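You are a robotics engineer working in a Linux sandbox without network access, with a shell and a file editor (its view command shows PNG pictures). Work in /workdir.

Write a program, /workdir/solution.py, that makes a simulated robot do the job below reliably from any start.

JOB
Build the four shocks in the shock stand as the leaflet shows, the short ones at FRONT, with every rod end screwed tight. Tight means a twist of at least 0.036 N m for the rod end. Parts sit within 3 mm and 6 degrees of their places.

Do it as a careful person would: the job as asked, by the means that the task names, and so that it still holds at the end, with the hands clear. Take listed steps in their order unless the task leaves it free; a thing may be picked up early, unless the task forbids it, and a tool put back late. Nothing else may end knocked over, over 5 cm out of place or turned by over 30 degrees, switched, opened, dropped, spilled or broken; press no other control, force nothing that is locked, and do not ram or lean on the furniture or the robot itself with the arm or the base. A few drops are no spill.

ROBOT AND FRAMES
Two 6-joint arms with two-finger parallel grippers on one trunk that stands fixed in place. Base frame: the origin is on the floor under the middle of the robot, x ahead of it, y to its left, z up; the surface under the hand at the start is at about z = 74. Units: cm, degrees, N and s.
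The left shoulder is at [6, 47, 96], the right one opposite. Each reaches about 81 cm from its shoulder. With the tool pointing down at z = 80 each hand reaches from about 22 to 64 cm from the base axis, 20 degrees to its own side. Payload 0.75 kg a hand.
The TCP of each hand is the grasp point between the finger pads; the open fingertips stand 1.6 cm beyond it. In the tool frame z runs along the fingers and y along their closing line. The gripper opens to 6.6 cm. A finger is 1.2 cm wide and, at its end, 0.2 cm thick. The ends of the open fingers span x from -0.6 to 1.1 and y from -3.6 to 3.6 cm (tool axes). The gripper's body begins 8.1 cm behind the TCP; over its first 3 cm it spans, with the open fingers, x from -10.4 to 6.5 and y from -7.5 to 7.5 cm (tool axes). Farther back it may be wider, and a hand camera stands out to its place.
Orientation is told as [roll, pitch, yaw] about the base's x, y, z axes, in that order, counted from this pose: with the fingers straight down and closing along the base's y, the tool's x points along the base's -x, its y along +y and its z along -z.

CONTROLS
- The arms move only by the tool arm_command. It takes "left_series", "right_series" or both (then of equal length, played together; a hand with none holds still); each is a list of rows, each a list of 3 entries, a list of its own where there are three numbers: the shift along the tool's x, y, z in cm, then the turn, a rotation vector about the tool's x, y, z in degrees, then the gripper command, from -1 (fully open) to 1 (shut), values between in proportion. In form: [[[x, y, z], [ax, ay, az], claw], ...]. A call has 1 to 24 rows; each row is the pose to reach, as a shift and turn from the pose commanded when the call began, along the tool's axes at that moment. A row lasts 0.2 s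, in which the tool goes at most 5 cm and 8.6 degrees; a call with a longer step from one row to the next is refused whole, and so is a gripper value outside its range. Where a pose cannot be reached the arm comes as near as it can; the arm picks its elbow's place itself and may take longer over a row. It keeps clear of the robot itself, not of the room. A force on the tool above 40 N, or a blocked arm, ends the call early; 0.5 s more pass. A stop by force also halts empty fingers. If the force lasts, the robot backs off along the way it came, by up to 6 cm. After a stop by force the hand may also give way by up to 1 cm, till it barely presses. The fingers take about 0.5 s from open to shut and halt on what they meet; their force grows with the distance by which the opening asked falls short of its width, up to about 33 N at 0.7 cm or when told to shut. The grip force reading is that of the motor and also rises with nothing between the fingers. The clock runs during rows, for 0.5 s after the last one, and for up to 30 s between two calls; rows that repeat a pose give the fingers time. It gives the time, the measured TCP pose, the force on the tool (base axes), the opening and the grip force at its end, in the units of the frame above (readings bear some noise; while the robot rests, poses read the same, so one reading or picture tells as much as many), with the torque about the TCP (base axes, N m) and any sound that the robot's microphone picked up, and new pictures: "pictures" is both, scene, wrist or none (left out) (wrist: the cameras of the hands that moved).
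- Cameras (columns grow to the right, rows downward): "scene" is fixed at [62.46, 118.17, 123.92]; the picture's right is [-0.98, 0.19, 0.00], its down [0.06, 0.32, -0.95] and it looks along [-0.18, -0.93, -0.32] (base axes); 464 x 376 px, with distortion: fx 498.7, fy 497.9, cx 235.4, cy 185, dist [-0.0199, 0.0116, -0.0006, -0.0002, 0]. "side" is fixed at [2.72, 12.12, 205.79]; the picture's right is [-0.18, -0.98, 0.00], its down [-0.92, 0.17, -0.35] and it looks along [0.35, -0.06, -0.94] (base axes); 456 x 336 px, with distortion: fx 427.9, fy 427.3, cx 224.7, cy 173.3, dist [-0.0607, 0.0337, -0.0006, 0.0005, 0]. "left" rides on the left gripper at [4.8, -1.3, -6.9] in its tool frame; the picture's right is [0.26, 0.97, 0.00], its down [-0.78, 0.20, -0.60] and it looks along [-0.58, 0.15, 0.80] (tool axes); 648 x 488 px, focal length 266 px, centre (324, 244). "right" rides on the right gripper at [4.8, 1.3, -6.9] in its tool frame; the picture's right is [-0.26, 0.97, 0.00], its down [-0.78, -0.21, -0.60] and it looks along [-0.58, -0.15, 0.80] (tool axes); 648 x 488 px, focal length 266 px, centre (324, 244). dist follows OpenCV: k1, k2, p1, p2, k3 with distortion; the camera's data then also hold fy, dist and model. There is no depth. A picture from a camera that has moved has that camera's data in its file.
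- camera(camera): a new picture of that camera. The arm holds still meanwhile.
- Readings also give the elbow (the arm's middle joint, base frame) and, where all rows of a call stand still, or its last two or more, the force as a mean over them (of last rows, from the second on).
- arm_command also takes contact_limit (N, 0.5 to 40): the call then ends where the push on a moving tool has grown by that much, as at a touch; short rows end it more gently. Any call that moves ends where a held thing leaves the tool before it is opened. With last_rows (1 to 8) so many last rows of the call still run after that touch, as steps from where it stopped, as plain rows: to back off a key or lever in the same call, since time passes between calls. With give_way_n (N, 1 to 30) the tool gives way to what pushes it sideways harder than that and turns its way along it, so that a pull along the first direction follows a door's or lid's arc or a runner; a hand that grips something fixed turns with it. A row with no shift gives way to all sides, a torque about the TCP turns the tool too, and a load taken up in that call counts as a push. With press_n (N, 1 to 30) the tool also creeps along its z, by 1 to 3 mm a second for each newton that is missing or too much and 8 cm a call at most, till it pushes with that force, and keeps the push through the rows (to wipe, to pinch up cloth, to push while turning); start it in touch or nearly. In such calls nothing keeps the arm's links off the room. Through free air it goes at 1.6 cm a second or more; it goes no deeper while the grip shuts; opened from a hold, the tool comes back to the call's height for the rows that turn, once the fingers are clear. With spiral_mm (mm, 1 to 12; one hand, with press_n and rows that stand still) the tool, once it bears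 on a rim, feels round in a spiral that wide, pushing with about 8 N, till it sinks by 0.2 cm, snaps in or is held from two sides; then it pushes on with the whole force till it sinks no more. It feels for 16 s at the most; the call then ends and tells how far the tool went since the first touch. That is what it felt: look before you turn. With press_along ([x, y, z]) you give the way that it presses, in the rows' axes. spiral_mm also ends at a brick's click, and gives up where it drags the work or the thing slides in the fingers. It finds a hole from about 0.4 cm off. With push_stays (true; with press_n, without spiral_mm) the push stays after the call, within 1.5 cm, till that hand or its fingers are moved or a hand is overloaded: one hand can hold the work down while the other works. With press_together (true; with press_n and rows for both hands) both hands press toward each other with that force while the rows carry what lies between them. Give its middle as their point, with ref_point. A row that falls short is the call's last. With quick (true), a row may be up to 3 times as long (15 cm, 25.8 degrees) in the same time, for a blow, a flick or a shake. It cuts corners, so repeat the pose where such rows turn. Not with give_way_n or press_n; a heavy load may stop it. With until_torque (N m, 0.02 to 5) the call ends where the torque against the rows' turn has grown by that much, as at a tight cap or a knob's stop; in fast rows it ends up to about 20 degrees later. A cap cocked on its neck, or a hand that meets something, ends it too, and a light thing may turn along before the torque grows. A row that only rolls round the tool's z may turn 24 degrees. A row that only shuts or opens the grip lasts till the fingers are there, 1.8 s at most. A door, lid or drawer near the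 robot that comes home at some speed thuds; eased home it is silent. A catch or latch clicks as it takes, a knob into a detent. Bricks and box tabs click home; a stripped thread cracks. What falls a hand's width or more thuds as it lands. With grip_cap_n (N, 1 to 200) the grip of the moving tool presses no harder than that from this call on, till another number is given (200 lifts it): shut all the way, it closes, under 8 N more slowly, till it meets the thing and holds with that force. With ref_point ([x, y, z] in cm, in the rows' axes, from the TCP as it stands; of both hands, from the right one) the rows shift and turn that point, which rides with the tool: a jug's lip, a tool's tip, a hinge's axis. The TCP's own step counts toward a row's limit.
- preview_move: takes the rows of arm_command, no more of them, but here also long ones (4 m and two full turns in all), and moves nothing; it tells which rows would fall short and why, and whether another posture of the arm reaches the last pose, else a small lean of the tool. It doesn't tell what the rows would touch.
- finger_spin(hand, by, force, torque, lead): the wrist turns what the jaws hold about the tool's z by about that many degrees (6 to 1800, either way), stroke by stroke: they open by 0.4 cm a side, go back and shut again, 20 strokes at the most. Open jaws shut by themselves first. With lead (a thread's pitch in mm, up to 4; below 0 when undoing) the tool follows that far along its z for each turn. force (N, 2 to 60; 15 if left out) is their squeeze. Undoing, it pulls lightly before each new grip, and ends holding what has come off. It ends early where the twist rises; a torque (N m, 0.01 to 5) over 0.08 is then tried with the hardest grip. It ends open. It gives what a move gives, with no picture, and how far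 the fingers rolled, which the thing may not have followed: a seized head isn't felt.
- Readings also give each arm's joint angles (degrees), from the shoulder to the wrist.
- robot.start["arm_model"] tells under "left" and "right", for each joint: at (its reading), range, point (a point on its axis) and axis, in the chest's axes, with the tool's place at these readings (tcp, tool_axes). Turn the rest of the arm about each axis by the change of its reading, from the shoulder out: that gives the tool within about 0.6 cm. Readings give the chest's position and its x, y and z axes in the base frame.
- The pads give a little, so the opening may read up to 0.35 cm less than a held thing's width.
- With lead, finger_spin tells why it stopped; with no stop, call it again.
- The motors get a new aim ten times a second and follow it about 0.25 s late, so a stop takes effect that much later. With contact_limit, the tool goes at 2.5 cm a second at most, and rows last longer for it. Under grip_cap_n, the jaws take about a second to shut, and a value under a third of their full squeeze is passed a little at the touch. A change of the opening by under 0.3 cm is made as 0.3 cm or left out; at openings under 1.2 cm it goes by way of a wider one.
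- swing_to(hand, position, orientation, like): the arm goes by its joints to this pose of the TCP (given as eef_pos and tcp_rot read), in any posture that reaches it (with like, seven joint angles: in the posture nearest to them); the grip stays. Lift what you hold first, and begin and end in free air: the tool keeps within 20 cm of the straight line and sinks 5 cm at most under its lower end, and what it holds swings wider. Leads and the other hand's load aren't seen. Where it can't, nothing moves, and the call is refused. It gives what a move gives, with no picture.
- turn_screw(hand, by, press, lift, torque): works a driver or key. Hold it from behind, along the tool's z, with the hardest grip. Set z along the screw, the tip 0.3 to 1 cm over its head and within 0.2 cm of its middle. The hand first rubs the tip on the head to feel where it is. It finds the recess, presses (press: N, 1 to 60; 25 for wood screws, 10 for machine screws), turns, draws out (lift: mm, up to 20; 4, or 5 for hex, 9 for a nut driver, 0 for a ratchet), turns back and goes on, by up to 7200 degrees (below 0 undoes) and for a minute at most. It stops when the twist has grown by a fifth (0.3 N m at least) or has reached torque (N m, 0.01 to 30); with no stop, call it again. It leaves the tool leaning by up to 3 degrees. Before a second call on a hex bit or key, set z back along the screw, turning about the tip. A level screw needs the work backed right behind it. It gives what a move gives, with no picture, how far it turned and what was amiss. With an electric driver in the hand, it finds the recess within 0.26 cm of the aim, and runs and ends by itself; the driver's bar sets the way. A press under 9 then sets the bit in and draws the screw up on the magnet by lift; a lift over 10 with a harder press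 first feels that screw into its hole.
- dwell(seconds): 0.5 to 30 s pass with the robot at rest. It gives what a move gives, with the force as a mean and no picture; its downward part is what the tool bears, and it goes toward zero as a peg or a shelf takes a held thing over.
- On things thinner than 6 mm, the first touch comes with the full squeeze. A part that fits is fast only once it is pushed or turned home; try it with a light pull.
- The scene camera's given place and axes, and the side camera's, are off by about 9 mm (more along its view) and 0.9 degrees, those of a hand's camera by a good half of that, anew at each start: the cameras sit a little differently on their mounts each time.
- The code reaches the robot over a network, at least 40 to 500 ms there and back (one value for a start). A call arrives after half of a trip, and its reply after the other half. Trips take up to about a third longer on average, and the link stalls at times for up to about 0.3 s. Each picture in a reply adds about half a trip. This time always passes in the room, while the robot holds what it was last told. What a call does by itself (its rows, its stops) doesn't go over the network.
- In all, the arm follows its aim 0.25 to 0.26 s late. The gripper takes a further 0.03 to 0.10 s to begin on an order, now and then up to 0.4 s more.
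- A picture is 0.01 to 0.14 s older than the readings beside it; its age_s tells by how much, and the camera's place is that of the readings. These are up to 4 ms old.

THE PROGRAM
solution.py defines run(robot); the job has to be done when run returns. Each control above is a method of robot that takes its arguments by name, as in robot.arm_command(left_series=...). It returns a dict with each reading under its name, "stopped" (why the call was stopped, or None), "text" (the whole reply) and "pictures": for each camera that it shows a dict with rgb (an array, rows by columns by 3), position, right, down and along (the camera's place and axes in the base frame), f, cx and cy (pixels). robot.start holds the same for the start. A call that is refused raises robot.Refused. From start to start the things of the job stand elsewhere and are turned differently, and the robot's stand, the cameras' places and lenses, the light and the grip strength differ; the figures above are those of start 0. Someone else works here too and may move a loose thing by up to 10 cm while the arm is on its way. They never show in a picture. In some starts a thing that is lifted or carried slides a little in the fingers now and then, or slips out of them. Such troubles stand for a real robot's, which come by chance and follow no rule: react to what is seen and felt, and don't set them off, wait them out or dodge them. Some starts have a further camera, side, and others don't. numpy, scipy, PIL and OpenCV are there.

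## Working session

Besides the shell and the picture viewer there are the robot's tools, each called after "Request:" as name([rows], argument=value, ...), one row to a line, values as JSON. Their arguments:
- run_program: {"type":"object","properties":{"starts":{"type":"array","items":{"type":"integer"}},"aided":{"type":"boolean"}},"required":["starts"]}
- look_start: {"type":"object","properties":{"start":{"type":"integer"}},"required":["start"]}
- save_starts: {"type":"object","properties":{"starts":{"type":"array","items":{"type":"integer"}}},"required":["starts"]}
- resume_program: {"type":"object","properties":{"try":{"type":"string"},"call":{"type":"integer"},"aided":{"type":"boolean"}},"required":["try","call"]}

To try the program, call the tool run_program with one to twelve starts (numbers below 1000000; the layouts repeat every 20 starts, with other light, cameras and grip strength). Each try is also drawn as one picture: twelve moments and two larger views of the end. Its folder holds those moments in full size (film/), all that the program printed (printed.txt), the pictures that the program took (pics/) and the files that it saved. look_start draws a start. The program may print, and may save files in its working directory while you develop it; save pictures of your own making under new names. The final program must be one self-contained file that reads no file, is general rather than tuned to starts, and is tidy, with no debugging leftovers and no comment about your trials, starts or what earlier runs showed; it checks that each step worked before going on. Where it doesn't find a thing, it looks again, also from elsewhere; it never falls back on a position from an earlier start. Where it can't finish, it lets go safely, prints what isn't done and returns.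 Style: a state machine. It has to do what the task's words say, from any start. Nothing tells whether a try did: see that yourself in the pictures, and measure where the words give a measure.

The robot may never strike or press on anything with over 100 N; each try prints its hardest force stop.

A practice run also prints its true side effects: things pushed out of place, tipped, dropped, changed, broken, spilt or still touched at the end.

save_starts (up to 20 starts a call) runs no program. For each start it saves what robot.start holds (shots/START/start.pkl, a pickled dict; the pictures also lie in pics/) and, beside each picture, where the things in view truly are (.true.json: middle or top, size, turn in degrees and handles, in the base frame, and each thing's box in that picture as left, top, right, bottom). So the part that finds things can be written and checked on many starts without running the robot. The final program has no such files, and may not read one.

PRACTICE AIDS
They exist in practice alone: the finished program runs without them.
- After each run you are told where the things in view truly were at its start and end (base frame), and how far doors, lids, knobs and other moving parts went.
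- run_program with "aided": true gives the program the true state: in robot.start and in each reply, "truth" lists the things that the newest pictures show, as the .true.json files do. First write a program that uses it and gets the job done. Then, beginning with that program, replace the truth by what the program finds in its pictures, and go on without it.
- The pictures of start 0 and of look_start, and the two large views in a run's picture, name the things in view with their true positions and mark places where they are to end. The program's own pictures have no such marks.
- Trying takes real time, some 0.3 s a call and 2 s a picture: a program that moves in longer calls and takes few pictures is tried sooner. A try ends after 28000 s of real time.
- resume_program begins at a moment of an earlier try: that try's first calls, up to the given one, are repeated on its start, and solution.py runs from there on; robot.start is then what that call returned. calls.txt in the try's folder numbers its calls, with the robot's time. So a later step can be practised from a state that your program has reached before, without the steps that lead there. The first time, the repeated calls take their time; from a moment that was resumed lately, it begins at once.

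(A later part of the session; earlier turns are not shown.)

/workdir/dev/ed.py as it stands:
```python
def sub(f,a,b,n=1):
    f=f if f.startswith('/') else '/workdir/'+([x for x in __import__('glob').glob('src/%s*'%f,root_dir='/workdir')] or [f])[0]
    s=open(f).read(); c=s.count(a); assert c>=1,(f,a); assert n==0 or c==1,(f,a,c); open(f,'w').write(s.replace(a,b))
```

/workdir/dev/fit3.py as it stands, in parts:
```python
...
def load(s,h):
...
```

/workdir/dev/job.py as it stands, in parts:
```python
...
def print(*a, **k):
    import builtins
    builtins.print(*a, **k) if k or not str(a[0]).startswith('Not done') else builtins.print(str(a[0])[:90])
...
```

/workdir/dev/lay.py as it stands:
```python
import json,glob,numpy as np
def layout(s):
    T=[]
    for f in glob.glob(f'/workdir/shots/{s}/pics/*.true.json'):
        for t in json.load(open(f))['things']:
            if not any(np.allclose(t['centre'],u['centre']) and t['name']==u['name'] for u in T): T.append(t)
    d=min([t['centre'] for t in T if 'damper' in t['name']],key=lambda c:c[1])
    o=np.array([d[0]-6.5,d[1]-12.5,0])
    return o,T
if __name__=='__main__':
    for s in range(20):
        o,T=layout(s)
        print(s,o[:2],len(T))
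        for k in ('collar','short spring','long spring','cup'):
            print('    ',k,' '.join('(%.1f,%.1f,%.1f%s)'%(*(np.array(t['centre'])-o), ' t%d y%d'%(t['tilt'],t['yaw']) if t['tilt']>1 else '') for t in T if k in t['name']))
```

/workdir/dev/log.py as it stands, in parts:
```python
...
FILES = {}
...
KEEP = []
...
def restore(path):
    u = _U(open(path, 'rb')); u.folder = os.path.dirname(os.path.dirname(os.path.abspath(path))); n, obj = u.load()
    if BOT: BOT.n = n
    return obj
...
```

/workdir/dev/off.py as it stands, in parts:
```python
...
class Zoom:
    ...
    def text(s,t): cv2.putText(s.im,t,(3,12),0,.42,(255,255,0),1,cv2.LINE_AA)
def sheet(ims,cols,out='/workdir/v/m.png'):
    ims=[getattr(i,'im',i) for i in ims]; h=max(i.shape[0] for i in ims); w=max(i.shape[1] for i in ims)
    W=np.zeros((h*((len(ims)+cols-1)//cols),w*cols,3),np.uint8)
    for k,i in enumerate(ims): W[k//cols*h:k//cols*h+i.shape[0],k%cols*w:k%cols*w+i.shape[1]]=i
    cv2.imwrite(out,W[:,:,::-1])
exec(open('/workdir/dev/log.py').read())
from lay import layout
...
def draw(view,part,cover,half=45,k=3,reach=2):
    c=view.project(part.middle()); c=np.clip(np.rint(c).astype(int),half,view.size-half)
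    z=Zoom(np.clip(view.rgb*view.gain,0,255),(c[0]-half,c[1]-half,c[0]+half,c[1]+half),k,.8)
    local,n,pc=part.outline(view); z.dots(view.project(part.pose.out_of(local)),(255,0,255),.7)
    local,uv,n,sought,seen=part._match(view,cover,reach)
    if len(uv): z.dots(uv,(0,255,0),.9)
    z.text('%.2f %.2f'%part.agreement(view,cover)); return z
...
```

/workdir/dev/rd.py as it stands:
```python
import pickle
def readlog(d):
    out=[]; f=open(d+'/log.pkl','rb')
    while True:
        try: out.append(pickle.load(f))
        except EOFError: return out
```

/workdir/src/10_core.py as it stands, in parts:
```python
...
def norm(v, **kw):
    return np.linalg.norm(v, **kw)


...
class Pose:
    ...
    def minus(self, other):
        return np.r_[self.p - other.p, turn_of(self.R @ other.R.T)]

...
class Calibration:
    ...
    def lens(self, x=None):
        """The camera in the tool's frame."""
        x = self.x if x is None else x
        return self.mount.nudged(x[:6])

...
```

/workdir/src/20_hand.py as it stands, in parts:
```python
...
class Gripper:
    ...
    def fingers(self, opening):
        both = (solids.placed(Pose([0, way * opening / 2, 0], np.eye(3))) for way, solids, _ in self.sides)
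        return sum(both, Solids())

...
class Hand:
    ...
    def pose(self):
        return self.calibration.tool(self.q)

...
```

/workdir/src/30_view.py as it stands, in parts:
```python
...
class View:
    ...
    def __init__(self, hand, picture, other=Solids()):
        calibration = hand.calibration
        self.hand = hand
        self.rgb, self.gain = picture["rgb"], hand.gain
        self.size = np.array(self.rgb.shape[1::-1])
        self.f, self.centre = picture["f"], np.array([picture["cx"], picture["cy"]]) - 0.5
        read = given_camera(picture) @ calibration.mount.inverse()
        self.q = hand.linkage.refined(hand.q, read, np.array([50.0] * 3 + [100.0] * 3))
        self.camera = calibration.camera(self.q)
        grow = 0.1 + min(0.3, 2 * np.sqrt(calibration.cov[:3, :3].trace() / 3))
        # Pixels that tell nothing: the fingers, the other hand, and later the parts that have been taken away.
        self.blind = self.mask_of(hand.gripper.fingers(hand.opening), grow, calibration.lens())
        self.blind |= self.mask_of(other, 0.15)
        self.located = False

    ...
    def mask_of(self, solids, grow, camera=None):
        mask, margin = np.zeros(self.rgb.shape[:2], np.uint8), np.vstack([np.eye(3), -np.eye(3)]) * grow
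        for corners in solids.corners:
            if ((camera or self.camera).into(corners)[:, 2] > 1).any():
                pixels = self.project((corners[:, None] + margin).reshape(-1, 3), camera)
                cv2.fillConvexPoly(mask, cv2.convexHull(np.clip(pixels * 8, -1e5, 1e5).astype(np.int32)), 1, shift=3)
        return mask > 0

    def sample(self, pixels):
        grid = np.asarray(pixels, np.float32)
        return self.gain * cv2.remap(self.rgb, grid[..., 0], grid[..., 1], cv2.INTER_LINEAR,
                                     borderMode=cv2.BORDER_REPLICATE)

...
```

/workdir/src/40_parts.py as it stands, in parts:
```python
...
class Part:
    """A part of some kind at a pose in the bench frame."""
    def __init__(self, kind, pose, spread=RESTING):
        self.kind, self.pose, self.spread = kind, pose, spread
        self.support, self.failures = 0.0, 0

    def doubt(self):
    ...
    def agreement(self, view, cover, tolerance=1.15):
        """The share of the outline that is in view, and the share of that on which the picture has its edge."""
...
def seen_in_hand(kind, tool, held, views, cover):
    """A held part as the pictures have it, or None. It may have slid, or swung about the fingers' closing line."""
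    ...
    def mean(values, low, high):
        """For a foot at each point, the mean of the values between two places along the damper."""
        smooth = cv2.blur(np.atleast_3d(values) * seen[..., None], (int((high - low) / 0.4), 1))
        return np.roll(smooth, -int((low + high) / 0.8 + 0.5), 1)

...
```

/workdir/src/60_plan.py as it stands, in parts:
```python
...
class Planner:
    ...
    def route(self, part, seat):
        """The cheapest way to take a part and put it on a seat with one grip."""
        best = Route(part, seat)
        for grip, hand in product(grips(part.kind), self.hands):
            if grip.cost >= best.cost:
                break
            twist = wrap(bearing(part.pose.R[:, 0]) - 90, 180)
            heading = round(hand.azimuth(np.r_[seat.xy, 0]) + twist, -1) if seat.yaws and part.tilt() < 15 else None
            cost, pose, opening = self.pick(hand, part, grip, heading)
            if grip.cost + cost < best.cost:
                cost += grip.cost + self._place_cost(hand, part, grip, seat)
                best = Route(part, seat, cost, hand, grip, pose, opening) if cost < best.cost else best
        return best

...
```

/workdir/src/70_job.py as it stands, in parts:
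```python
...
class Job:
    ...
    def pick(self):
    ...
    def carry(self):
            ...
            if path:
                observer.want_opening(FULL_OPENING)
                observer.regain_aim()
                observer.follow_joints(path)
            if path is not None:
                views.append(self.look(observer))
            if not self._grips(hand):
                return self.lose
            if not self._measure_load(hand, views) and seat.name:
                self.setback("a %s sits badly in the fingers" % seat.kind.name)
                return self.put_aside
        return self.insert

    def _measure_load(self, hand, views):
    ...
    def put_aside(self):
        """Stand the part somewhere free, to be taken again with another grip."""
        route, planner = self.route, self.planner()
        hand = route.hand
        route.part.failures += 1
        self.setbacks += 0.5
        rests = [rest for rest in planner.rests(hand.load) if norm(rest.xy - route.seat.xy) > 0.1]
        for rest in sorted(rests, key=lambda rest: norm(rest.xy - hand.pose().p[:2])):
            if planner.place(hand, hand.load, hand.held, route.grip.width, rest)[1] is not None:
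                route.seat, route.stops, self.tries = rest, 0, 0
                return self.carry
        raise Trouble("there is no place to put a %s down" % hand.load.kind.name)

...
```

```bash
cd /workdir && grep -n "cup" runs/025_start125/log.txt | grep -E "ROUTE|load|SETBACK|CHECK|examine" | cut -c1-190 | head -60; grep -E "load|SETBACK" runs/025_start125/log.txt | sed -n 20,50p | cut -c1-190
```

```text
510:[322 745] ROUTE left cup [-14.23   8.34  75.35] -> [0.  7.2] the cup of shock 1 cost 1.2 lean 20 cpu 1.5
514:[324 752]    examine True cup [-14.24   8.34  75.35] yaw 0 tilt 0.1 [1.   0.87] 
531:[335 779] SETBACK a cup sits badly in the fingers 
551:[347 801] CHECK cup [-0.    0.03  0.  ] tilt 1.5 sup 0.88 tries 0 
553:[347 801] ROUTE right cup [ -6.1  -19.14  75.35] -> [ 0.  -2.4] the cup of shock 3 cost 1.3 lean 10 cpu 1.5
557:[350 811]    examine True cup [ -6.14 -19.09  75.35] yaw 1 tilt 0.1 [1.   0.86] 
586:[369 852] CHECK cup [-0.1  -0.11  0.03] tilt 1.7 sup 0.57 tries 0 
588:[369 852] ROUTE right cup [ -7.55 -14.19  75.35] -> [0.  2.4] the cup of shock 2 cost 1.5 lean 10 cpu 1.1
592:[371 860]    examine True cup [ -7.55 -14.2   75.35] yaw -2 tilt 0.0 [1.   0.79] 
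619:[388 898] CHECK cup [-0.04 -0.01  0.04] tilt 1.5 sup 0.78 tries 0 
621:[388 898] ROUTE right cup [-15.32 -20.8   75.35] -> [ 0.  -7.2] the cup of shock 4 cost 1.7 lean 5 cpu 0.6
625:[391 908]    examine True cup [-15.34 -20.81  75.35] yaw 3 tilt 0.0 [1.   0.86] 
654:[410 942] CHECK cup [-0.07 -0.04  0.01] tilt 1.8 sup 0.71 tries 0 
656:[410 942] ROUTE left cup [-8.2   8.04 75.35] -> [0.  7.2] the cup of shock 1 cost 1.4 lean 20 cpu 0.2
660:[412 948]    examine True cup [-8.29  8.09 75.35] yaw 17 tilt 1.5 [1.   0.79] 
676:[422 973] SETBACK a cup sits badly in the fingers 
694:[432 992] CHECK cup [ 0.03 -0.12 -0.02] tilt 2.5 sup 0.81 tries 0 
696:[432 992] ROUTE left cup [-8.18  7.89 75.33] -> [0.  7.2] the cup of shock 1 cost 1.3 lean 20 cpu 0.2
700:[434 996]    examine True cup [-8.14  7.81 75.35] yaw -11 tilt 0.0 [1.   0.88] 
715:[443 1016] SETBACK a cup sits badly in the fingers 
733:[453 1034] CHECK cup [ 0.08 -0.06 -0.  ] tilt 1.5 sup 0.88 tries 0 
735:[453 1034] ROUTE left cup [-8.12  7.95 75.35] -> [0.  7.2] the cup of shock 1 cost 1.3 lean 20 cpu 0.2
739:[455 1038]    examine True cup [-8.2   8.   75.35] yaw 9 tilt 1.6 [1.   0.78] 
754:[464 1058] SETBACK a cup sits badly in the fingers 
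772:[474 1077] CHECK cup [ 0.1  -0.04  0.01] tilt 1.7 sup 0.88 tries 0 
774:[474 1077] ROUTE left cup [-8.1   7.98 75.36] -> [0.  7.2] the cup of shock 1 cost 1.3 lean 20 cpu 0.2
778:[476 1081]    examine True cup [-8.1   7.95 75.35] yaw -0 tilt 0.0 [1.   0.79] 
793:[485 1101] SETBACK a cup sits badly in the fingers 
812:[496 1122] CHECK cup [ 0.08 -0.02 -0.03] tilt 2.8 sup 0.78 tries 0 
814:[496 1122] ROUTE left cup [-8.14  8.   75.32] -> [0.  7.2] the cup of shock 1 cost 1.3 lean 20 cpu 0.2
818:[498 1126]    examine True cup [-8.16  8.   75.32] yaw 4 tilt 2.9 [1.   0.79] 
833:[507 1146] SETBACK a cup sits badly in the fingers 
852:[518 1166] CHECK cup [ 0.08 -0.07 -0.04] tilt 2.4 sup 0.79 tries 0 
854:[518 1166] ROUTE left cup [-8.13  7.94 75.31] -> [0.  7.2] the cup of shock 1 cost 1.3 lean 20 cpu 0.2
858:[520 1171]    examine True cup [-8.14  7.9  75.31] yaw 13 tilt 2.4 [1.   0.77] 
874:[530 1193] SETBACK a cup sits badly in the fingers 
892:[540 1211] CHECK cup [-0.01  0.06  0.02] tilt 1.3 sup 0.88 tries 0 
894:[540 1211] ROUTE left cup [-8.21  8.07 75.37] -> [0.  7.2] the cup of shock 1 cost 1.3 lean 20 cpu 0.2
898:[542 1215]    examine True cup [-8.27  8.12 75.37] yaw 23 tilt 1.3 [1.   0.75] 
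912:[550 1234] SETBACK a cup sits badly in the fingers 
930:[560 1252] CHECK cup [ 0.11 -0.05 -0.05] tilt 2.5 sup 0.75 tries 0 
932:[560 1252] ROUTE left cup [-8.1   7.96 75.3 ] -> [0.  7.2] the cup of shock 1 cost 1.3 lean 20 cpu 0.2
936:[562 1256]    examine True cup [-8.1   7.93 75.3 ] yaw 20 tilt 2.5 [1.   0.75] 
951:[571 1276] SETBACK a cup sits badly in the fingers 
969:[581 1295] CHECK cup [ 0.09 -0.09 -0.01] tilt 2.9 sup 0.81 tries 0 
971:[581 1295] ROUTE left cup [-8.12  7.93 75.34] -> [0.  7.2] the cup of shock 1 cost 1.3 lean 20 cpu 0.2
975:[583 1299]    examine True cup [-8.13  7.92 75.34] yaw 21 tilt 2.9 [1.   0.82] 
991:[593 1321] SETBACK a cup sits badly in the fingers 
1010:[604 1342] CHECK cup [ 0.04 -0.12  0.01] tilt 1.6 sup 0.87 tries 0 
1012:[604 1342] ROUTE left cup [-8.16  7.89 75.36] -> [0.  7.2] the cup of shock 1 cost 1.3 lean 20 cpu 0.2
1016:[606 1346]    examine True cup [-8.23  7.92 75.36] yaw 37 tilt 1.6 [1.   0.78] 
1031:[615 1366] SETBACK a cup sits badly in the fingers 
1049:[625 1384] CHECK cup [ 0.05 -0.07  0.01] tilt 1.9 sup 0.82 tries 0 
1051:[625 1384] ROUTE left cup [-8.15  7.95 75.36] -> [0.  7.2] the cup of shock 1 cost 1.3 lean 20 cpu 0.2
1055:[627 1389]    examine True cup [-8.23  8.02 75.36] yaw 41 tilt 1.9 [1.   0.79] 
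1069:[635 1407] SETBACK a cup sits badly in the fingers 
1088:[646 1427] CHECK cup [ 0.01 -0.08 -0.03] tilt 2.8 sup 0.81 tries 0 
1090:[646 1427] ROUTE left cup [-8.21  7.93 75.32] -> [0.  7.2] the cup of shock 1 cost 1.3 lean 20 cpu 0.2
1094:[648 1432]    examine True cup [-8.15  7.85 75.35] yaw -9 tilt 0.0 [1.   0.88] 
1109:[657 1452] SETBACK a cup sits badly in the fingers 
[359 837]    load True mid [-0.07 -2.25 89.7 ] yaw 30 tilt 1.5 slid [-0.08  0.07 -0.12] agree [0.31 0.8  0.25 0.97] 
[381 888]    load True mid [ 0.06  2.66 88.19] yaw 31 tilt 1.1 slid [-0.07  0.09 -0.03] agree [0.34 0.7  0.35 0.92] 
[400 927]    load True mid [-0.01 -6.92 89.84] yaw 27 tilt 0.2 slid [-0.03  0.09 -0.09] agree [0.33 0.87 0.23 0.98] 
[422 973]    load False mid [ 0.07  7.31 88.  ] yaw 28 tilt 0.1 slid [0.07 0.   0.04] agree [0.   0.   0.48 0.39] 
[422 973] SETBACK a cup sits badly in the fingers 
[426 984]    load False mid [-8.11  8.05 77.81] yaw 22 tilt 0.1 slid [0.07 0.   0.04] agree [0.   0.   0.47 0.63] 
[443 1016]    load False mid [ 0.07  7.24 87.91] yaw -0 tilt 0.1 slid [0.14 0.   0.06] agree [0.   0.   0.48 0.2 ] 
[443 1016] SETBACK a cup sits badly in the fingers 
[447 1026]    load False mid [-8.16  8.1  77.81] yaw -6 tilt 0.2 slid [0.14 0.   0.06] agree [0.   0.   0.47 0.66] 
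[464 1058]    load False mid [ 0.09  7.27 87.95] yaw 20 tilt 0.1 slid [0.08 0.   0.04] agree [0.   0.   0.48 0.09] 
[464 1058] SETBACK a cup sits badly in the fingers 
[468 1069]    load False mid [-8.35  7.95 77.84] yaw 14 tilt 0.2 slid [0.08 0.   0.04] agree [0.   0.   0.44 0.43] 
[485 1101]    load False mid [-0.    7.22 87.93] yaw 10 tilt 0.2 slid [0.15 0.   0.05] agree [0.   0.   0.52 0.1 ] 
[485 1101] SETBACK a cup sits badly in the fingers 
[489 1112]    load False mid [-8.23  8.23 77.84] yaw 5 tilt 0.4 slid [0.15 0.   0.05] agree [0.   0.   0.43 0.42] 
[507 1146]    load False mid [ 0.05  7.46 87.71] yaw 16 tilt 0.6 slid [ 0.08 -0.    0.01] agree [0.   0.   0.48 0.18] 
[507 1146] SETBACK a cup sits badly in the fingers 
[511 1157]    load False mid [-8.22  8.01 77.79] yaw 10 tilt 0.1 slid [ 0.08 -0.    0.01] agree [0.   0.   0.44 0.57] 
[530 1193]    load False mid [-0.07  7.17 87.89] yaw 24 tilt 0.3 slid [ 0.01 -0.    0.06] agree [0.   0.   0.49 0.12] 
[530 1193] SETBACK a cup sits badly in the fingers 
[534 1203]    load False mid [-8.27  8.13 77.74] yaw 18 tilt 0.2 slid [ 0.01 -0.    0.06] agree [0.   0.   0.45 0.38] 
[550 1234]    load False mid [ 0.02  7.33 87.96] yaw 34 tilt 0.2 slid [0.1  0.   0.03] agree [0.   0.   0.48 0.5 ] 
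[550 1234] SETBACK a cup sits badly in the fingers 
[554 1244]    load False mid [-8.18  7.88 77.91] yaw 28 tilt 0.3 slid [0.1  0.   0.03] agree [0.   0.   0.44 0.74] 
[571 1276]    load False mid [ 0.07  7.25 87.92] yaw 31 tilt 0.2 slid [0.12 0.   0.06] agree [0.   0.   0.48 0.28] 
[571 1276] SETBACK a cup sits badly in the fingers 
[575 1287]    load False mid [-8.22  8.11 77.81] yaw 25 tilt 0.2 slid [0.12 0.   0.06] agree [0.   0.   0.44 0.38] 
[593 1321]    load False mid [ 0.01  7.33 87.79] yaw 32 tilt 0.4 slid [ 0.05 -0.    0.03] agree [0.   0.   0.48 0.24] 
[593 1321] SETBACK a cup sits badly in the fingers 
[597 1332]    load False mid [-8.14  7.96 77.9 ] yaw 26 tilt 0.1 slid [ 0.05 -0.    0.03] agree [0.   0.   0.43 0.74] 
[615 1366]    load False mid [ 0.02  7.29 87.97] yaw 48 tilt 0.1 slid [-0.05  0.    0.01] agree [0.   0.   0.46 0.3 ] 
```

View /workdir/runs/025_start120/film.png

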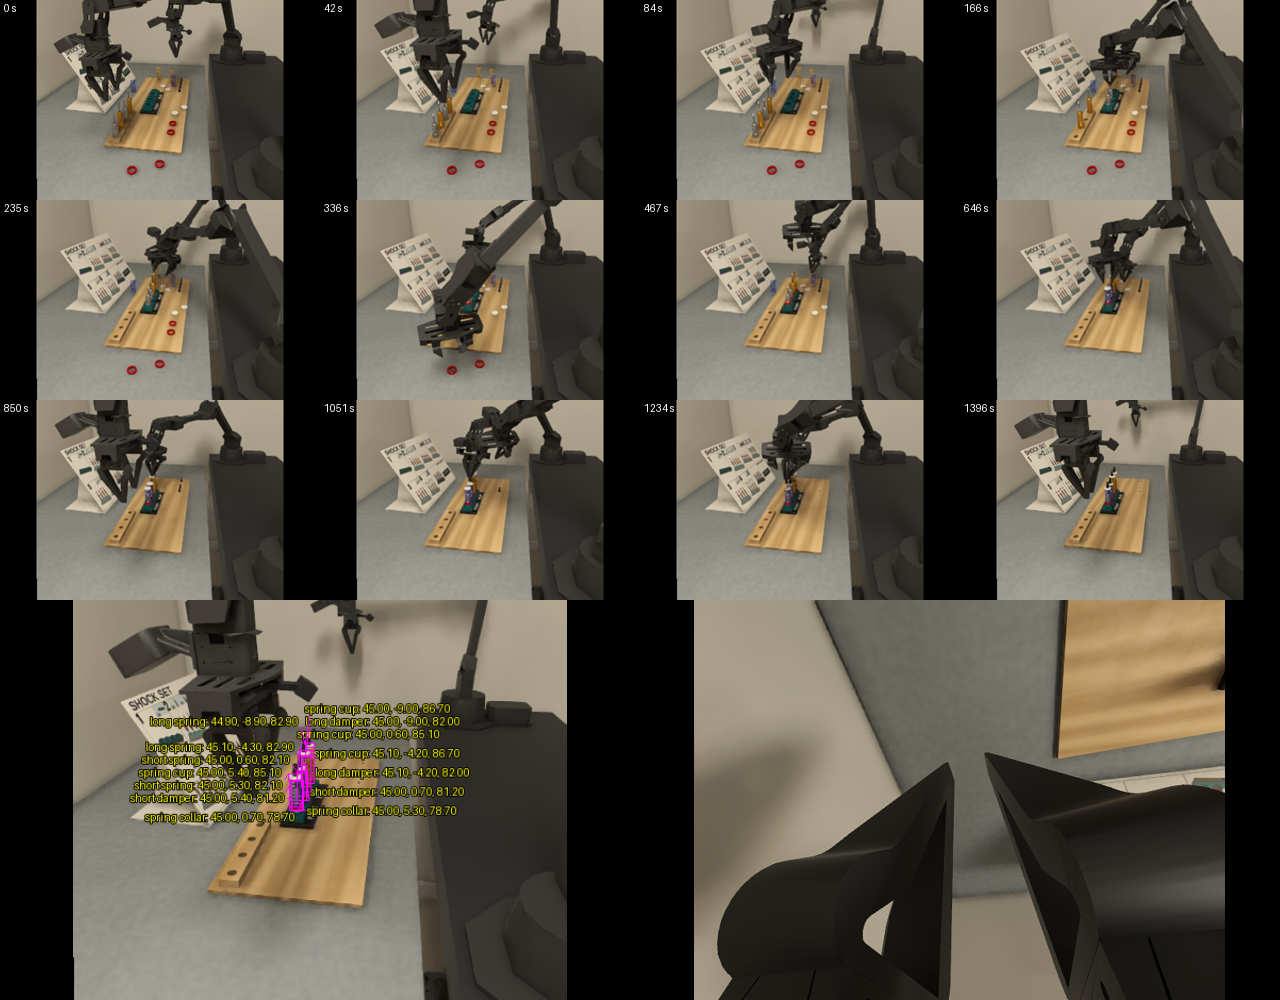

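```bash
cd /workdir && sed -n 510,534p runs/025_start125/log.txt | cut -c1-200; cat > /tmp/a.py <<'E'
exec(open('/workdir/dev/off.py').read())
ims=[]
for n in ('0335','0443','0359'):
    p,views,c=restore(glob.glob('/workdir/runs/025_start125/ck/%s_load*'%n)[0])
    v=views[0]; im=np.clip(v.rgb*v.gain,0,255); im2=im.copy(); im2[v.blind]=im2[v.blind]*.6+[60,0,0]
    z=Zoom(im2,(0,0,648,488),.7,.7); ims.append(z)
    ims.append(draw(v,p,c,half=57,k=3))
    if len(views)>1: ims.append(draw(views[1],p,c,half=34,k=5))
    cal=v.hand.calibration; print(np.sqrt(cal.cov[:3,:3].trace()/3), cal.x[:6], cal.mount.p)
sheet(ims,3)
E
python3 /tmp/a.py
```

```text
[322 745] ROUTE left cup [-14.23   8.34  75.35] -> [0.  7.2] the cup of shock 1 cost 1.2 lean 20 cpu 1.5
[322 745] == approach
[323 752]    move l 9 to [-14.86   9.45  84.15] miss [-0.08  0.03  0.05] dq [ 0.02 -0.14  0.13  0.18  0.05 -0.14] F [-1.8, 0.6, 0.3] T [-0.05, -0.03, 0.02] op 4.3 0.0 
[324 752]    look l True [-0.01 -0.    0.01 -0.02 -0.01 -0.01]
[324 752]    examine True cup [-14.24   8.34  75.35] yaw 0 tilt 0.1 [1.   0.87] 
[324 752] == pick
[325 755]    move l 6 to [-14.27   8.41  77.76] miss [-0.17  0.13 -0.14] dq [0.02 0.01 0.22 0.37 0.15 0.02] F [-3.8, 4.2, -0.7] T [-0.08, -0.08, 0.04] op 4.3 0.1 
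[326 757]    move l 1 to [-14.28   8.42  77.76] miss [ 0.01 -0.11  0.01] dq [-0.01  0.06 -0.06  0.31 -0.24  0.13] F [1.3, -1.1, -0.9] T [-0.02, -0.04, 0.04] op 4.3 0.0 
[327 758]    move l 1 to [-14.28   8.42  77.76] miss [ 0.02  0.05 -0.02] dq [ 0.02 -0.    0.05 -0.37  0.01  0.17] F [0.3, 0.2, -0.7] T [0.08, 0.05, -0.01] op 4.3 0.0 
[327 758]    settled l [ 0.03  0.06 -0.02] [ 0.04 -0.26 -0.09]
[328 760]    move l 1 to [-14.28   8.42  76.86] miss [-0.06 -0.01  0.  ] dq [-0.01  0.01 -0.06  0.44  0.2  -0.27] F [-1.2, 3.0, 0.3] T [-0.11, -0.05, 0.07] op 4.3 0.0 
[328 760]    settled l [-0.07  0.    0.  ] [-0.12  0.12  0.08]
[329 761]    opening l 0.0 -> 2.54 26.9 
[330 764]    move l 4 to [-14.31   8.37  79.89] miss [ 0.05 -0.17  0.13] dq [-0.    0.01 -0.25  0.24 -0.05 -0.34] F [1.3, -1.1, -1.0] T [-0.1, -0.05, 0.01] op 2.54 27.1 
[330 764] == carry
[331 768]    move r 15 to [ -5.69 -40.53 103.77] miss [ 0.02 -0.02  0.04] dq [-0.05 -0.09  0.02  0.03 -0.11 -0.27] F [2.3, -0.6, 0.8] T [-0.1, 0.0, 0.05] op 3.55 0.0 
[332 773]    move l 18 to [-0.03  7.24 89.55] miss [ 0.19  0.25 -0.06] dq [-0.33 -0.05  0.18  0.13 -0.01 -0.3 ] F [0.4, -0.2, -1.6] T [-0.02, -0.13, -0.1] op 2.54 27.3 
[333 773]    look l True [-0.01 -0.01 -0.   -0.01  0.01 -0.01]
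[334 779]    move r 18 to [ 2.68 -4.22 96.87] miss [-0.23  0.11  0.15] dq [ 0.2  -0.4   0.46  0.2  -0.17 -0.07] F [-8.9, -3.8, -2.2] T [0.0, -0.1, -0.02] op 6.54 0.0 
[335 779]    look r True [ 0.01 -0.   -0.   -0.   -0.   -0.01]
[335 779]    load False mid [ 0.19  7.45 87.93] yaw 11 tilt 0.1 slid [0.04 0.   0.02] agree [0.   0.   0.45 0.07] 
[335 779] SETBACK a cup sits badly in the fingers 
[335 779] == put_aside
[335 779] == carry
[336 785]    move l 16 to [-8.23  8.05 79.4 ] miss [ 0.11 -0.09  0.1 ] dq [-0.03 -0.02 -0.11 -0.06 -0.18 -0.09] F [4.3, -4.8, -1.3] T [0.06, 0.07, 0.0] op 2.54 26.6 
0.032010570883456546 [-1.04 -0.28  1.15  0.17  0.08  0.03] [ 4.73 -1.29 -6.87]
0.03017941613916234 [-1.04 -0.28  1.13  0.18  0.09  0.03] [ 4.73 -1.29 -6.87]
0.030932613978954113 [-0.25  0.35  0.7  -0.11 -0.17 -0.16] [ 4.78  1.35 -7.09]
```

View /workdir/v/m.png

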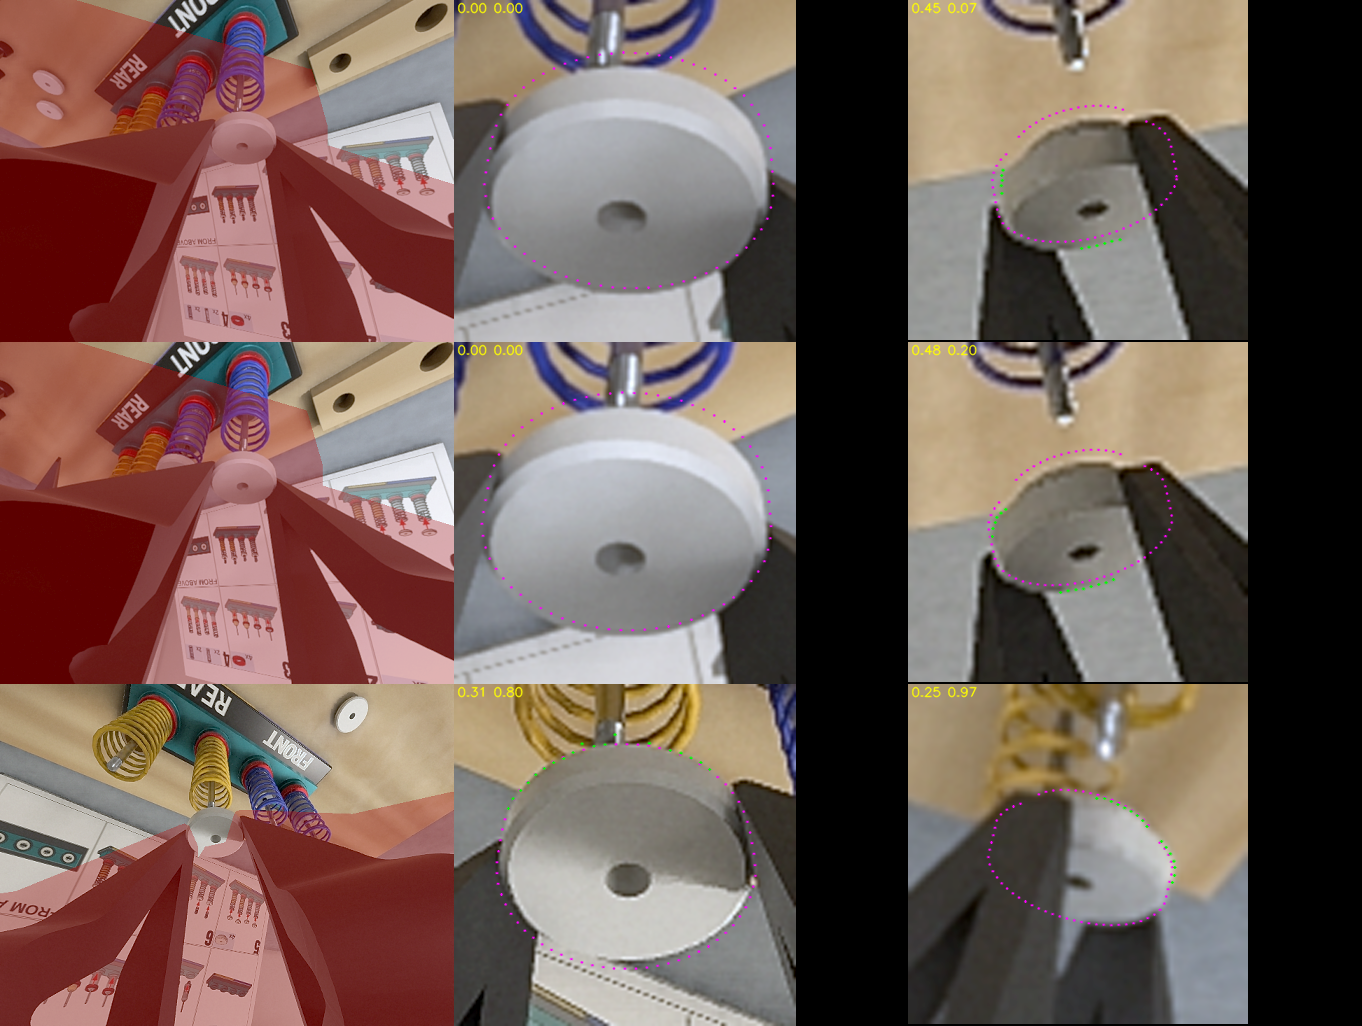

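```bash
cd /workdir && cat > /tmp/b.py <<'E'
exec(open('/workdir/dev/off.py').read())
ims=[]
def dark(v,t=95,k=9): return cv2.dilate(((v.rgb*v.gain).max(2)<t).astype(np.uint8),np.ones((k,k),np.uint8))>0
import random; random.seed(1)
for d in sorted(glob.glob('/workdir/runs/02[45]_*')):
    fs=sorted(glob.glob(d+'/ck/*_load*'))
    for f in random.sample(fs,2):
        KEEP.clear(); FILES.clear()
        p,views,c=restore(f); v=views[0]; im=np.clip(v.rgb*v.gain,0,255); new=v.blind&dark(v)
        im[new]+=[50,0,0]; im[v.blind&~new]*=[.8,1,.6]
        z=Zoom(np.clip(im,0,255),(0,60,648,488),.54,.7); z.text(d[-3:]+' '+p.kind.name); ims.append(z)
sheet(ims,4)
E
python3 /tmp/b.py
```

```text
(no output)
```

View /workdir/v/m.png

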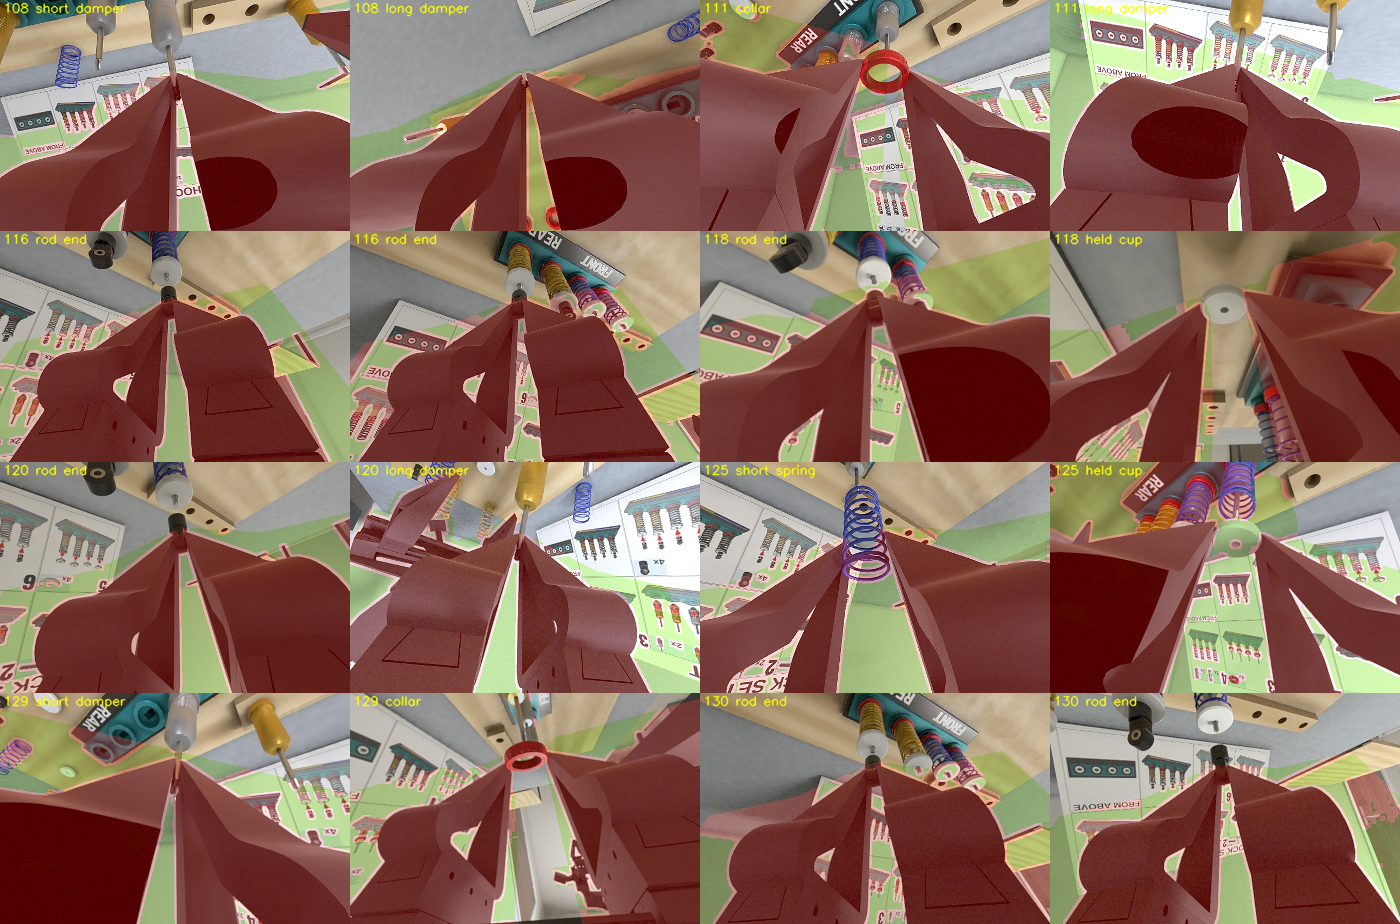

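```bash
cd /workdir && python3 - <<'E'
exec(open('dev/ed.py').read())
sub('30','''        # Pixels that tell nothing: the fingers, the other hand, and later the parts that have been taken away.
        self.blind = self.mask_of(hand.gripper.fingers(hand.opening), grow, calibration.lens())
        self.blind |= self.mask_of(other, 0.15)
''','''        # Pixels that tell nothing: the dark ones of the fingers, the other hand, and later the parts taken away.
        dark = cv2.dilate(((self.rgb * self.gain).max(2) < 95).astype(np.uint8), np.ones((9, 9), np.uint8)) > 0
        self.blind = self.mask_of(hand.gripper.fingers(hand.opening), grow, calibration.lens()) & dark
        self.blind |= self.mask_of(other, 0.15)
''')
E
cat > /tmp/c.py <<'E'
exec(open('/workdir/dev/off.py').read())
def dark(v,t=95,k=9): return cv2.dilate(((v.rgb*v.gain).max(2)<t).astype(np.uint8),np.ones((k,k),np.uint8))>0
R={}
for d in sorted(glob.glob('/workdir/runs/02[45]_*')):
    fs=sorted(glob.glob(d+'/ck/*_load*'))[:30]
    for f in fs:
        KEEP.clear(); FILES.clear()
        p,views,c=restore(f); h=views[0].hand; kind=h.load.kind
        a=seen_in_hand(kind,h.pose(),h.held,views,c); aa=a and a.agreement(views[0],c)
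        views[0].blind&=dark(views[0])
        b=seen_in_hand(kind,h.pose(),h.held,views,c); bb=b and b.agreement(views[0],c)
        if a and b:
            e=b.pose.minus(a.pose); R.setdefault(kind.name,[]).append(np.r_[norm(e[:2]),abs(e[2]),norm(e[3:5]),aa,bb])
            if norm(e[:3])>.1: print('diff',d[-3:],f[-13:-9],kind.name,e,np.array(aa),np.array(bb))
        else: print(d[-3:],f[-13:-9],kind.name,a and np.array(aa),b and np.array(bb), b and b.pose.minus(p.pose))
for k,v in R.items(): v=np.array(v); print(k,len(v),v.mean(0),'min share',v[:,4].min().round(2),v[:,6].min().round(2))
E
python3 /tmp/c.py
```

```text
108 0452 cup None None None
108 0457 cup None None None
111 0525 cup None None None
111 0530 cup None None None
118 0478 cup None None None
118 0482 cup None None None
diff 125 0191 collar [-0.02 -0.11  0.08  0.85  1.47  0.04] [0. 0.] [0.69 0.8 ]
diff 125 0215 collar [-0.01 -0.21  0.13 -0.78 -0.09  0.  ] [0. 0.] [0.36 0.74]
125 0335 cup None [0.3  0.84] [-0.12 -0.02  0.17  0.29  0.62  0.02]
125 0339 cup None [0.27 1.  ] [-0.01 -0.04  0.13 -1.04 -0.34 -0.02]
125 0422 cup None [0.52 0.93] [ 0.04 -0.12  0.18  1.87  2.48  0.01]
125 0426 cup None [0.27 1.  ] [ 0.15 -0.17  0.17 -0.26  0.03  0.02]
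125 0443 cup None [0.44 0.82] [-0.05 -0.04  0.16  0.24  1.14  0.02]
125 0447 cup None [0.36 0.95] [ 0.09 -0.15  0.13 -1.65 -0.72 -0.02]
125 0464 cup None [0.4  0.64] [-0.02 -0.02  0.19  0.34  0.74  0.03]
125 0468 cup None [0.3  0.96] [ 0.12 -0.08  0.14 -1.05 -0.35 -0.  ]
125 0485 cup None [0.49 0.92] [-0.1   0.03  0.14  1.6   2.05  0.04]
125 0489 cup None [0.4  0.93] [ 0.02 -0.03  0.12 -1.56 -0.73 -0.03]
125 0507 cup None None None
125 0511 cup None [0.19 1.  ] [ 0.1  -0.15  0.16 -0.04  0.2   0.02]
diff 130 0377 cup [ 0.09  0.04 -0.11  0.82 -1.07 -0.01] [0.5  0.91] [0.59 0.93]
short damper 38 [0.   0.   0.06 0.61 0.89 0.64 0.89] min share 0.65 0.64
long damper 46 [0.   0.   0.03 0.48 0.84 0.49 0.84] min share 0.0 0.0
collar 33 [0.01 0.01 0.2  0.58 0.85 0.64 0.89] min share 0.0 0.68
long spring 16 [0.01 0.01 0.16 0.62 0.79 0.64 0.77] min share 0.66 0.66
short spring 16 [0.   0.01 0.17 0.62 0.86 0.65 0.83] min share 0.71 0.58
cup 35 [0.01 0.01 0.33 0.54 0.86 0.59 0.86] min share 0.62 0.61
rod end 32 [0.   0.   0.   0.34 0.87 0.34 0.87] min share 0.0 0.0
```

```bash
cd /workdir && python3 - <<'E'
exec(open('dev/ed.py').read())
sub('40','''        self.support, self.failures = 0.0, 0
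''','''        self.support, self.failures, self.put_aside_by = 0.0, 0, []
''')
sub('60','''            cost, pose, opening = self.pick(hand, part, grip, heading)
            if grip.cost + cost < best.cost:
''','''            cost, pose, opening = self.pick(hand, part, grip, heading)
            cost += part.put_aside_by.count(hand) ** 2
            if grip.cost + cost < best.cost:
''')
sub('70','''        route.part.failures += 1
        self.setbacks += 0.5
''','''        route.part.failures += 1
        route.part.put_aside_by.append(hand)
        self.setbacks += 0.5
''')
sub('70','''            if not self._measure_load(hand, views) and seat.name:
''','''            if not self._measure_load(hand, views) and seat.name and len(route.part.put_aside_by) < 5:
''')
open('dev/log.py','a').write('''def _ps(p, st): p.__dict__.update({'put_aside_by': [], **st})
Part.__setstate__ = _ps
''')
E
grep -E "ROUTE|examine|SETBACK|CHECK|== (put|search|retr)" runs/025_start129/log.txt | sed -n 7,22p | cut -c1-190; echo; grep -E "ROUTE|examine|SETBACK|CHECK|== (put|search|retr)" runs/025_start125/log.txt | sed -n 1,16p | cut -c1-190; for r in 120 129 130; do grep -E "CHECK (cup|rod)" runs/025_start$r/log.txt | sed -E 's/.*tries ([0-9]+).*/\1/' | tr '\n' ' '; grep -E "TIGHT|end;" runs/025_start$r/log.txt | tr '\n' ' '; echo; done
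```

```text
[99 184] ROUTE left long damper [ 6.5  12.49 81.21] -> [ 0.  -2.4] the long damper of shock 3 cost 2.6 lean 45 cpu 2.0
[101 189]    examine True long damper [ 6.53 12.46 81.21] yaw 90 tilt 0.4 [0.44 0.84] 
[125 228] CHECK long damper [ 0.   -0.    0.13] tilt 0.2 sup 0.71 tries 0 
[125 228] ROUTE left long damper [ 6.49 23.52 81.21] -> [ 6.5 12.5] None cost 9.1 lean 20 cpu 4.1
[127 236]    examine True long damper [ 6.5  23.51 81.21] yaw 90 tilt 0.4 [0.75 0.76] 
[148 264] CHECK long damper [-0.1  -0.11 -0.03] tilt 0.3 sup 0.85 tries 0 
[148 264] ROUTE right long damper [ 6.4  12.36 81.17] -> [ 0.  -7.2] the long damper of shock 4 cost 4.4 lean 35 cpu 0.4
[152 276]    examine True long damper [ 6.46 12.44 81.17] yaw 82 tilt 0.7 [0.63 0.88] 
[152 276] SETBACK a long damper cannot be taken as planned 
[152 276] ROUTE right long damper [ 6.46 12.44 81.17] -> [ 0.  -7.2] the long damper of shock 4 cost 6.0 lean 35 cpu 0.6
[154 278]    examine True long damper [ 6.47 12.44 81.17] yaw 82 tilt 1.0 [0.63 0.85] 
[154 278] SETBACK a long damper cannot be taken as planned 
[154 278] ROUTE left long damper [ 6.47 12.44 81.17] -> [ 0.  -7.2] the long damper of shock 4 cost 9.5 lean 50 cpu 0.9
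[157 288]    examine True long damper [ 6.42 12.4  81.18] yaw 82 tilt 0.4 [0.37 0.84] 
[181 326] CHECK long damper [-0.08  0.    0.12] tilt 0.3 sup 0.71 tries 0 
[181 326] ROUTE right collar [-11.51  16.42  75.3 ] -> [ 0.  -7.2] the collar of shock 4 cost 0.6 lean 20 cpu 2.4

[47 109] ROUTE left short damper [ 6.51 29.05 80.44] -> [0.  2.4] the short damper of shock 2 cost 1.9 lean 35 cpu 5.8
[49 128]    examine True short damper [ 6.51 29.05 80.45] yaw 90 tilt 0.3 [0.32 0.92] 
[72 172] CHECK short damper [-0.08  0.06  0.15] tilt 0.2 sup 0.70 tries 0 
[72 172] ROUTE left short damper [ 6.49 18.03 80.44] -> [0.  7.2] the short damper of shock 1 cost 2.3 lean 20 cpu 3.1
[74 180]    examine False short damper [ 6.49 18.03 80.45] yaw 90 tilt 0.3 [0.17 0.28] 
[74 180] SETBACK a short damper is not where it was 
[74 180] ROUTE left long damper [ 6.49 23.54 81.21] -> [ 0.  -2.4] the long damper of shock 3 cost 2.9 lean 50 cpu 2.2
[76 187]    examine True long damper [ 6.5  23.54 81.21] yaw 90 tilt 0.3 [0.26 0.94] 
[107 250] CHECK long damper [-0.01 -0.05  0.15] tilt 0.2 sup 0.59 tries 1 
[107 250] ROUTE right long damper [ 6.5  12.5  81.22] -> [ 0.  -7.2] the long damper of shock 4 cost 3.7 lean 35 cpu 0.7
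[111 265]    examine True long damper [ 6.51 12.49 81.22] yaw 90 tilt 0.4 [0.65 0.83] 
[140 326] CHECK long damper [0.01 0.01 0.13] tilt 0.1 sup 0.73 tries 0 
[140 326] ROUTE left short damper [ 6.49 18.03 80.45] -> [0.  7.2] the short damper of shock 1 cost 1.7 lean 35 cpu 0.2
[142 334]    examine True short damper [ 6.5  18.03 80.45] yaw 90 tilt 0.3 [0.3  0.89] 
[157 361] CHECK short damper [-0.02  0.02  0.12] tilt 0.2 sup 0.78 tries 0 
[157 361] ROUTE right collar [-11.52  16.43  75.3 ] -> [ 0.  -7.2] the collar of shock 4 cost 0.6 lean 20 cpu 1.8
0 0 0 0 0 0 1 5 [463 872] TIGHT 1 [ 0.06 -0.11 -0.08] sup 0.73 [530 1026] TIGHT 2 [ 0.01 -0.   -0.19] sup 0.91 [599 1194] TIGHT 3 [-0.02  0.05 -0.18] sup 0.84 [718 1390] TIGHT 4 [-0.12  0.03  0.09] sup 0.87 [720 1396] end; real 3273 s, cpu 63 s 
0 0 0 0 0 0 0 0 [489 935] TIGHT 0 [ 0.01 -0.06 -0.1 ] sup 0.88 [508 961] TIGHT 0 [-0.04 -0.08 -0.12] sup 0.86 [524 981] TIGHT 1 [ 0.05 -0.   -0.  ] sup 0.78 [583 1123] TIGHT 2 [ 0.06 -0.11 -0.05] sup 0.76 [645 1273] TIGHT 2 [-0.09  0.08 -0.01] sup 0.90 [664 1298] TIGHT 3 [-0.09  0.03  0.09] sup 0.88 [736 1472] TIGHT 4 [-0.   -0.03 -0.1 ] sup 0.91 [738 1478] end; real 3488 s, cpu 71 s 
0 0 0 0 5 0 7 0 [565 1051] TIGHT 1 [ 0.04 -0.08 -0.06] sup 0.83 [647 1257] TIGHT 2 [-0.09 -0.02 -0.07] sup 0.80 [799 1541] TIGHT 3 [-0.01  0.08 -0.16] sup 0.85 [882 1748] TIGHT 4 [-0.02  0.08 -0.15] sup 0.73 [884 1753] end; real 4072 s, cpu 78 s 
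```

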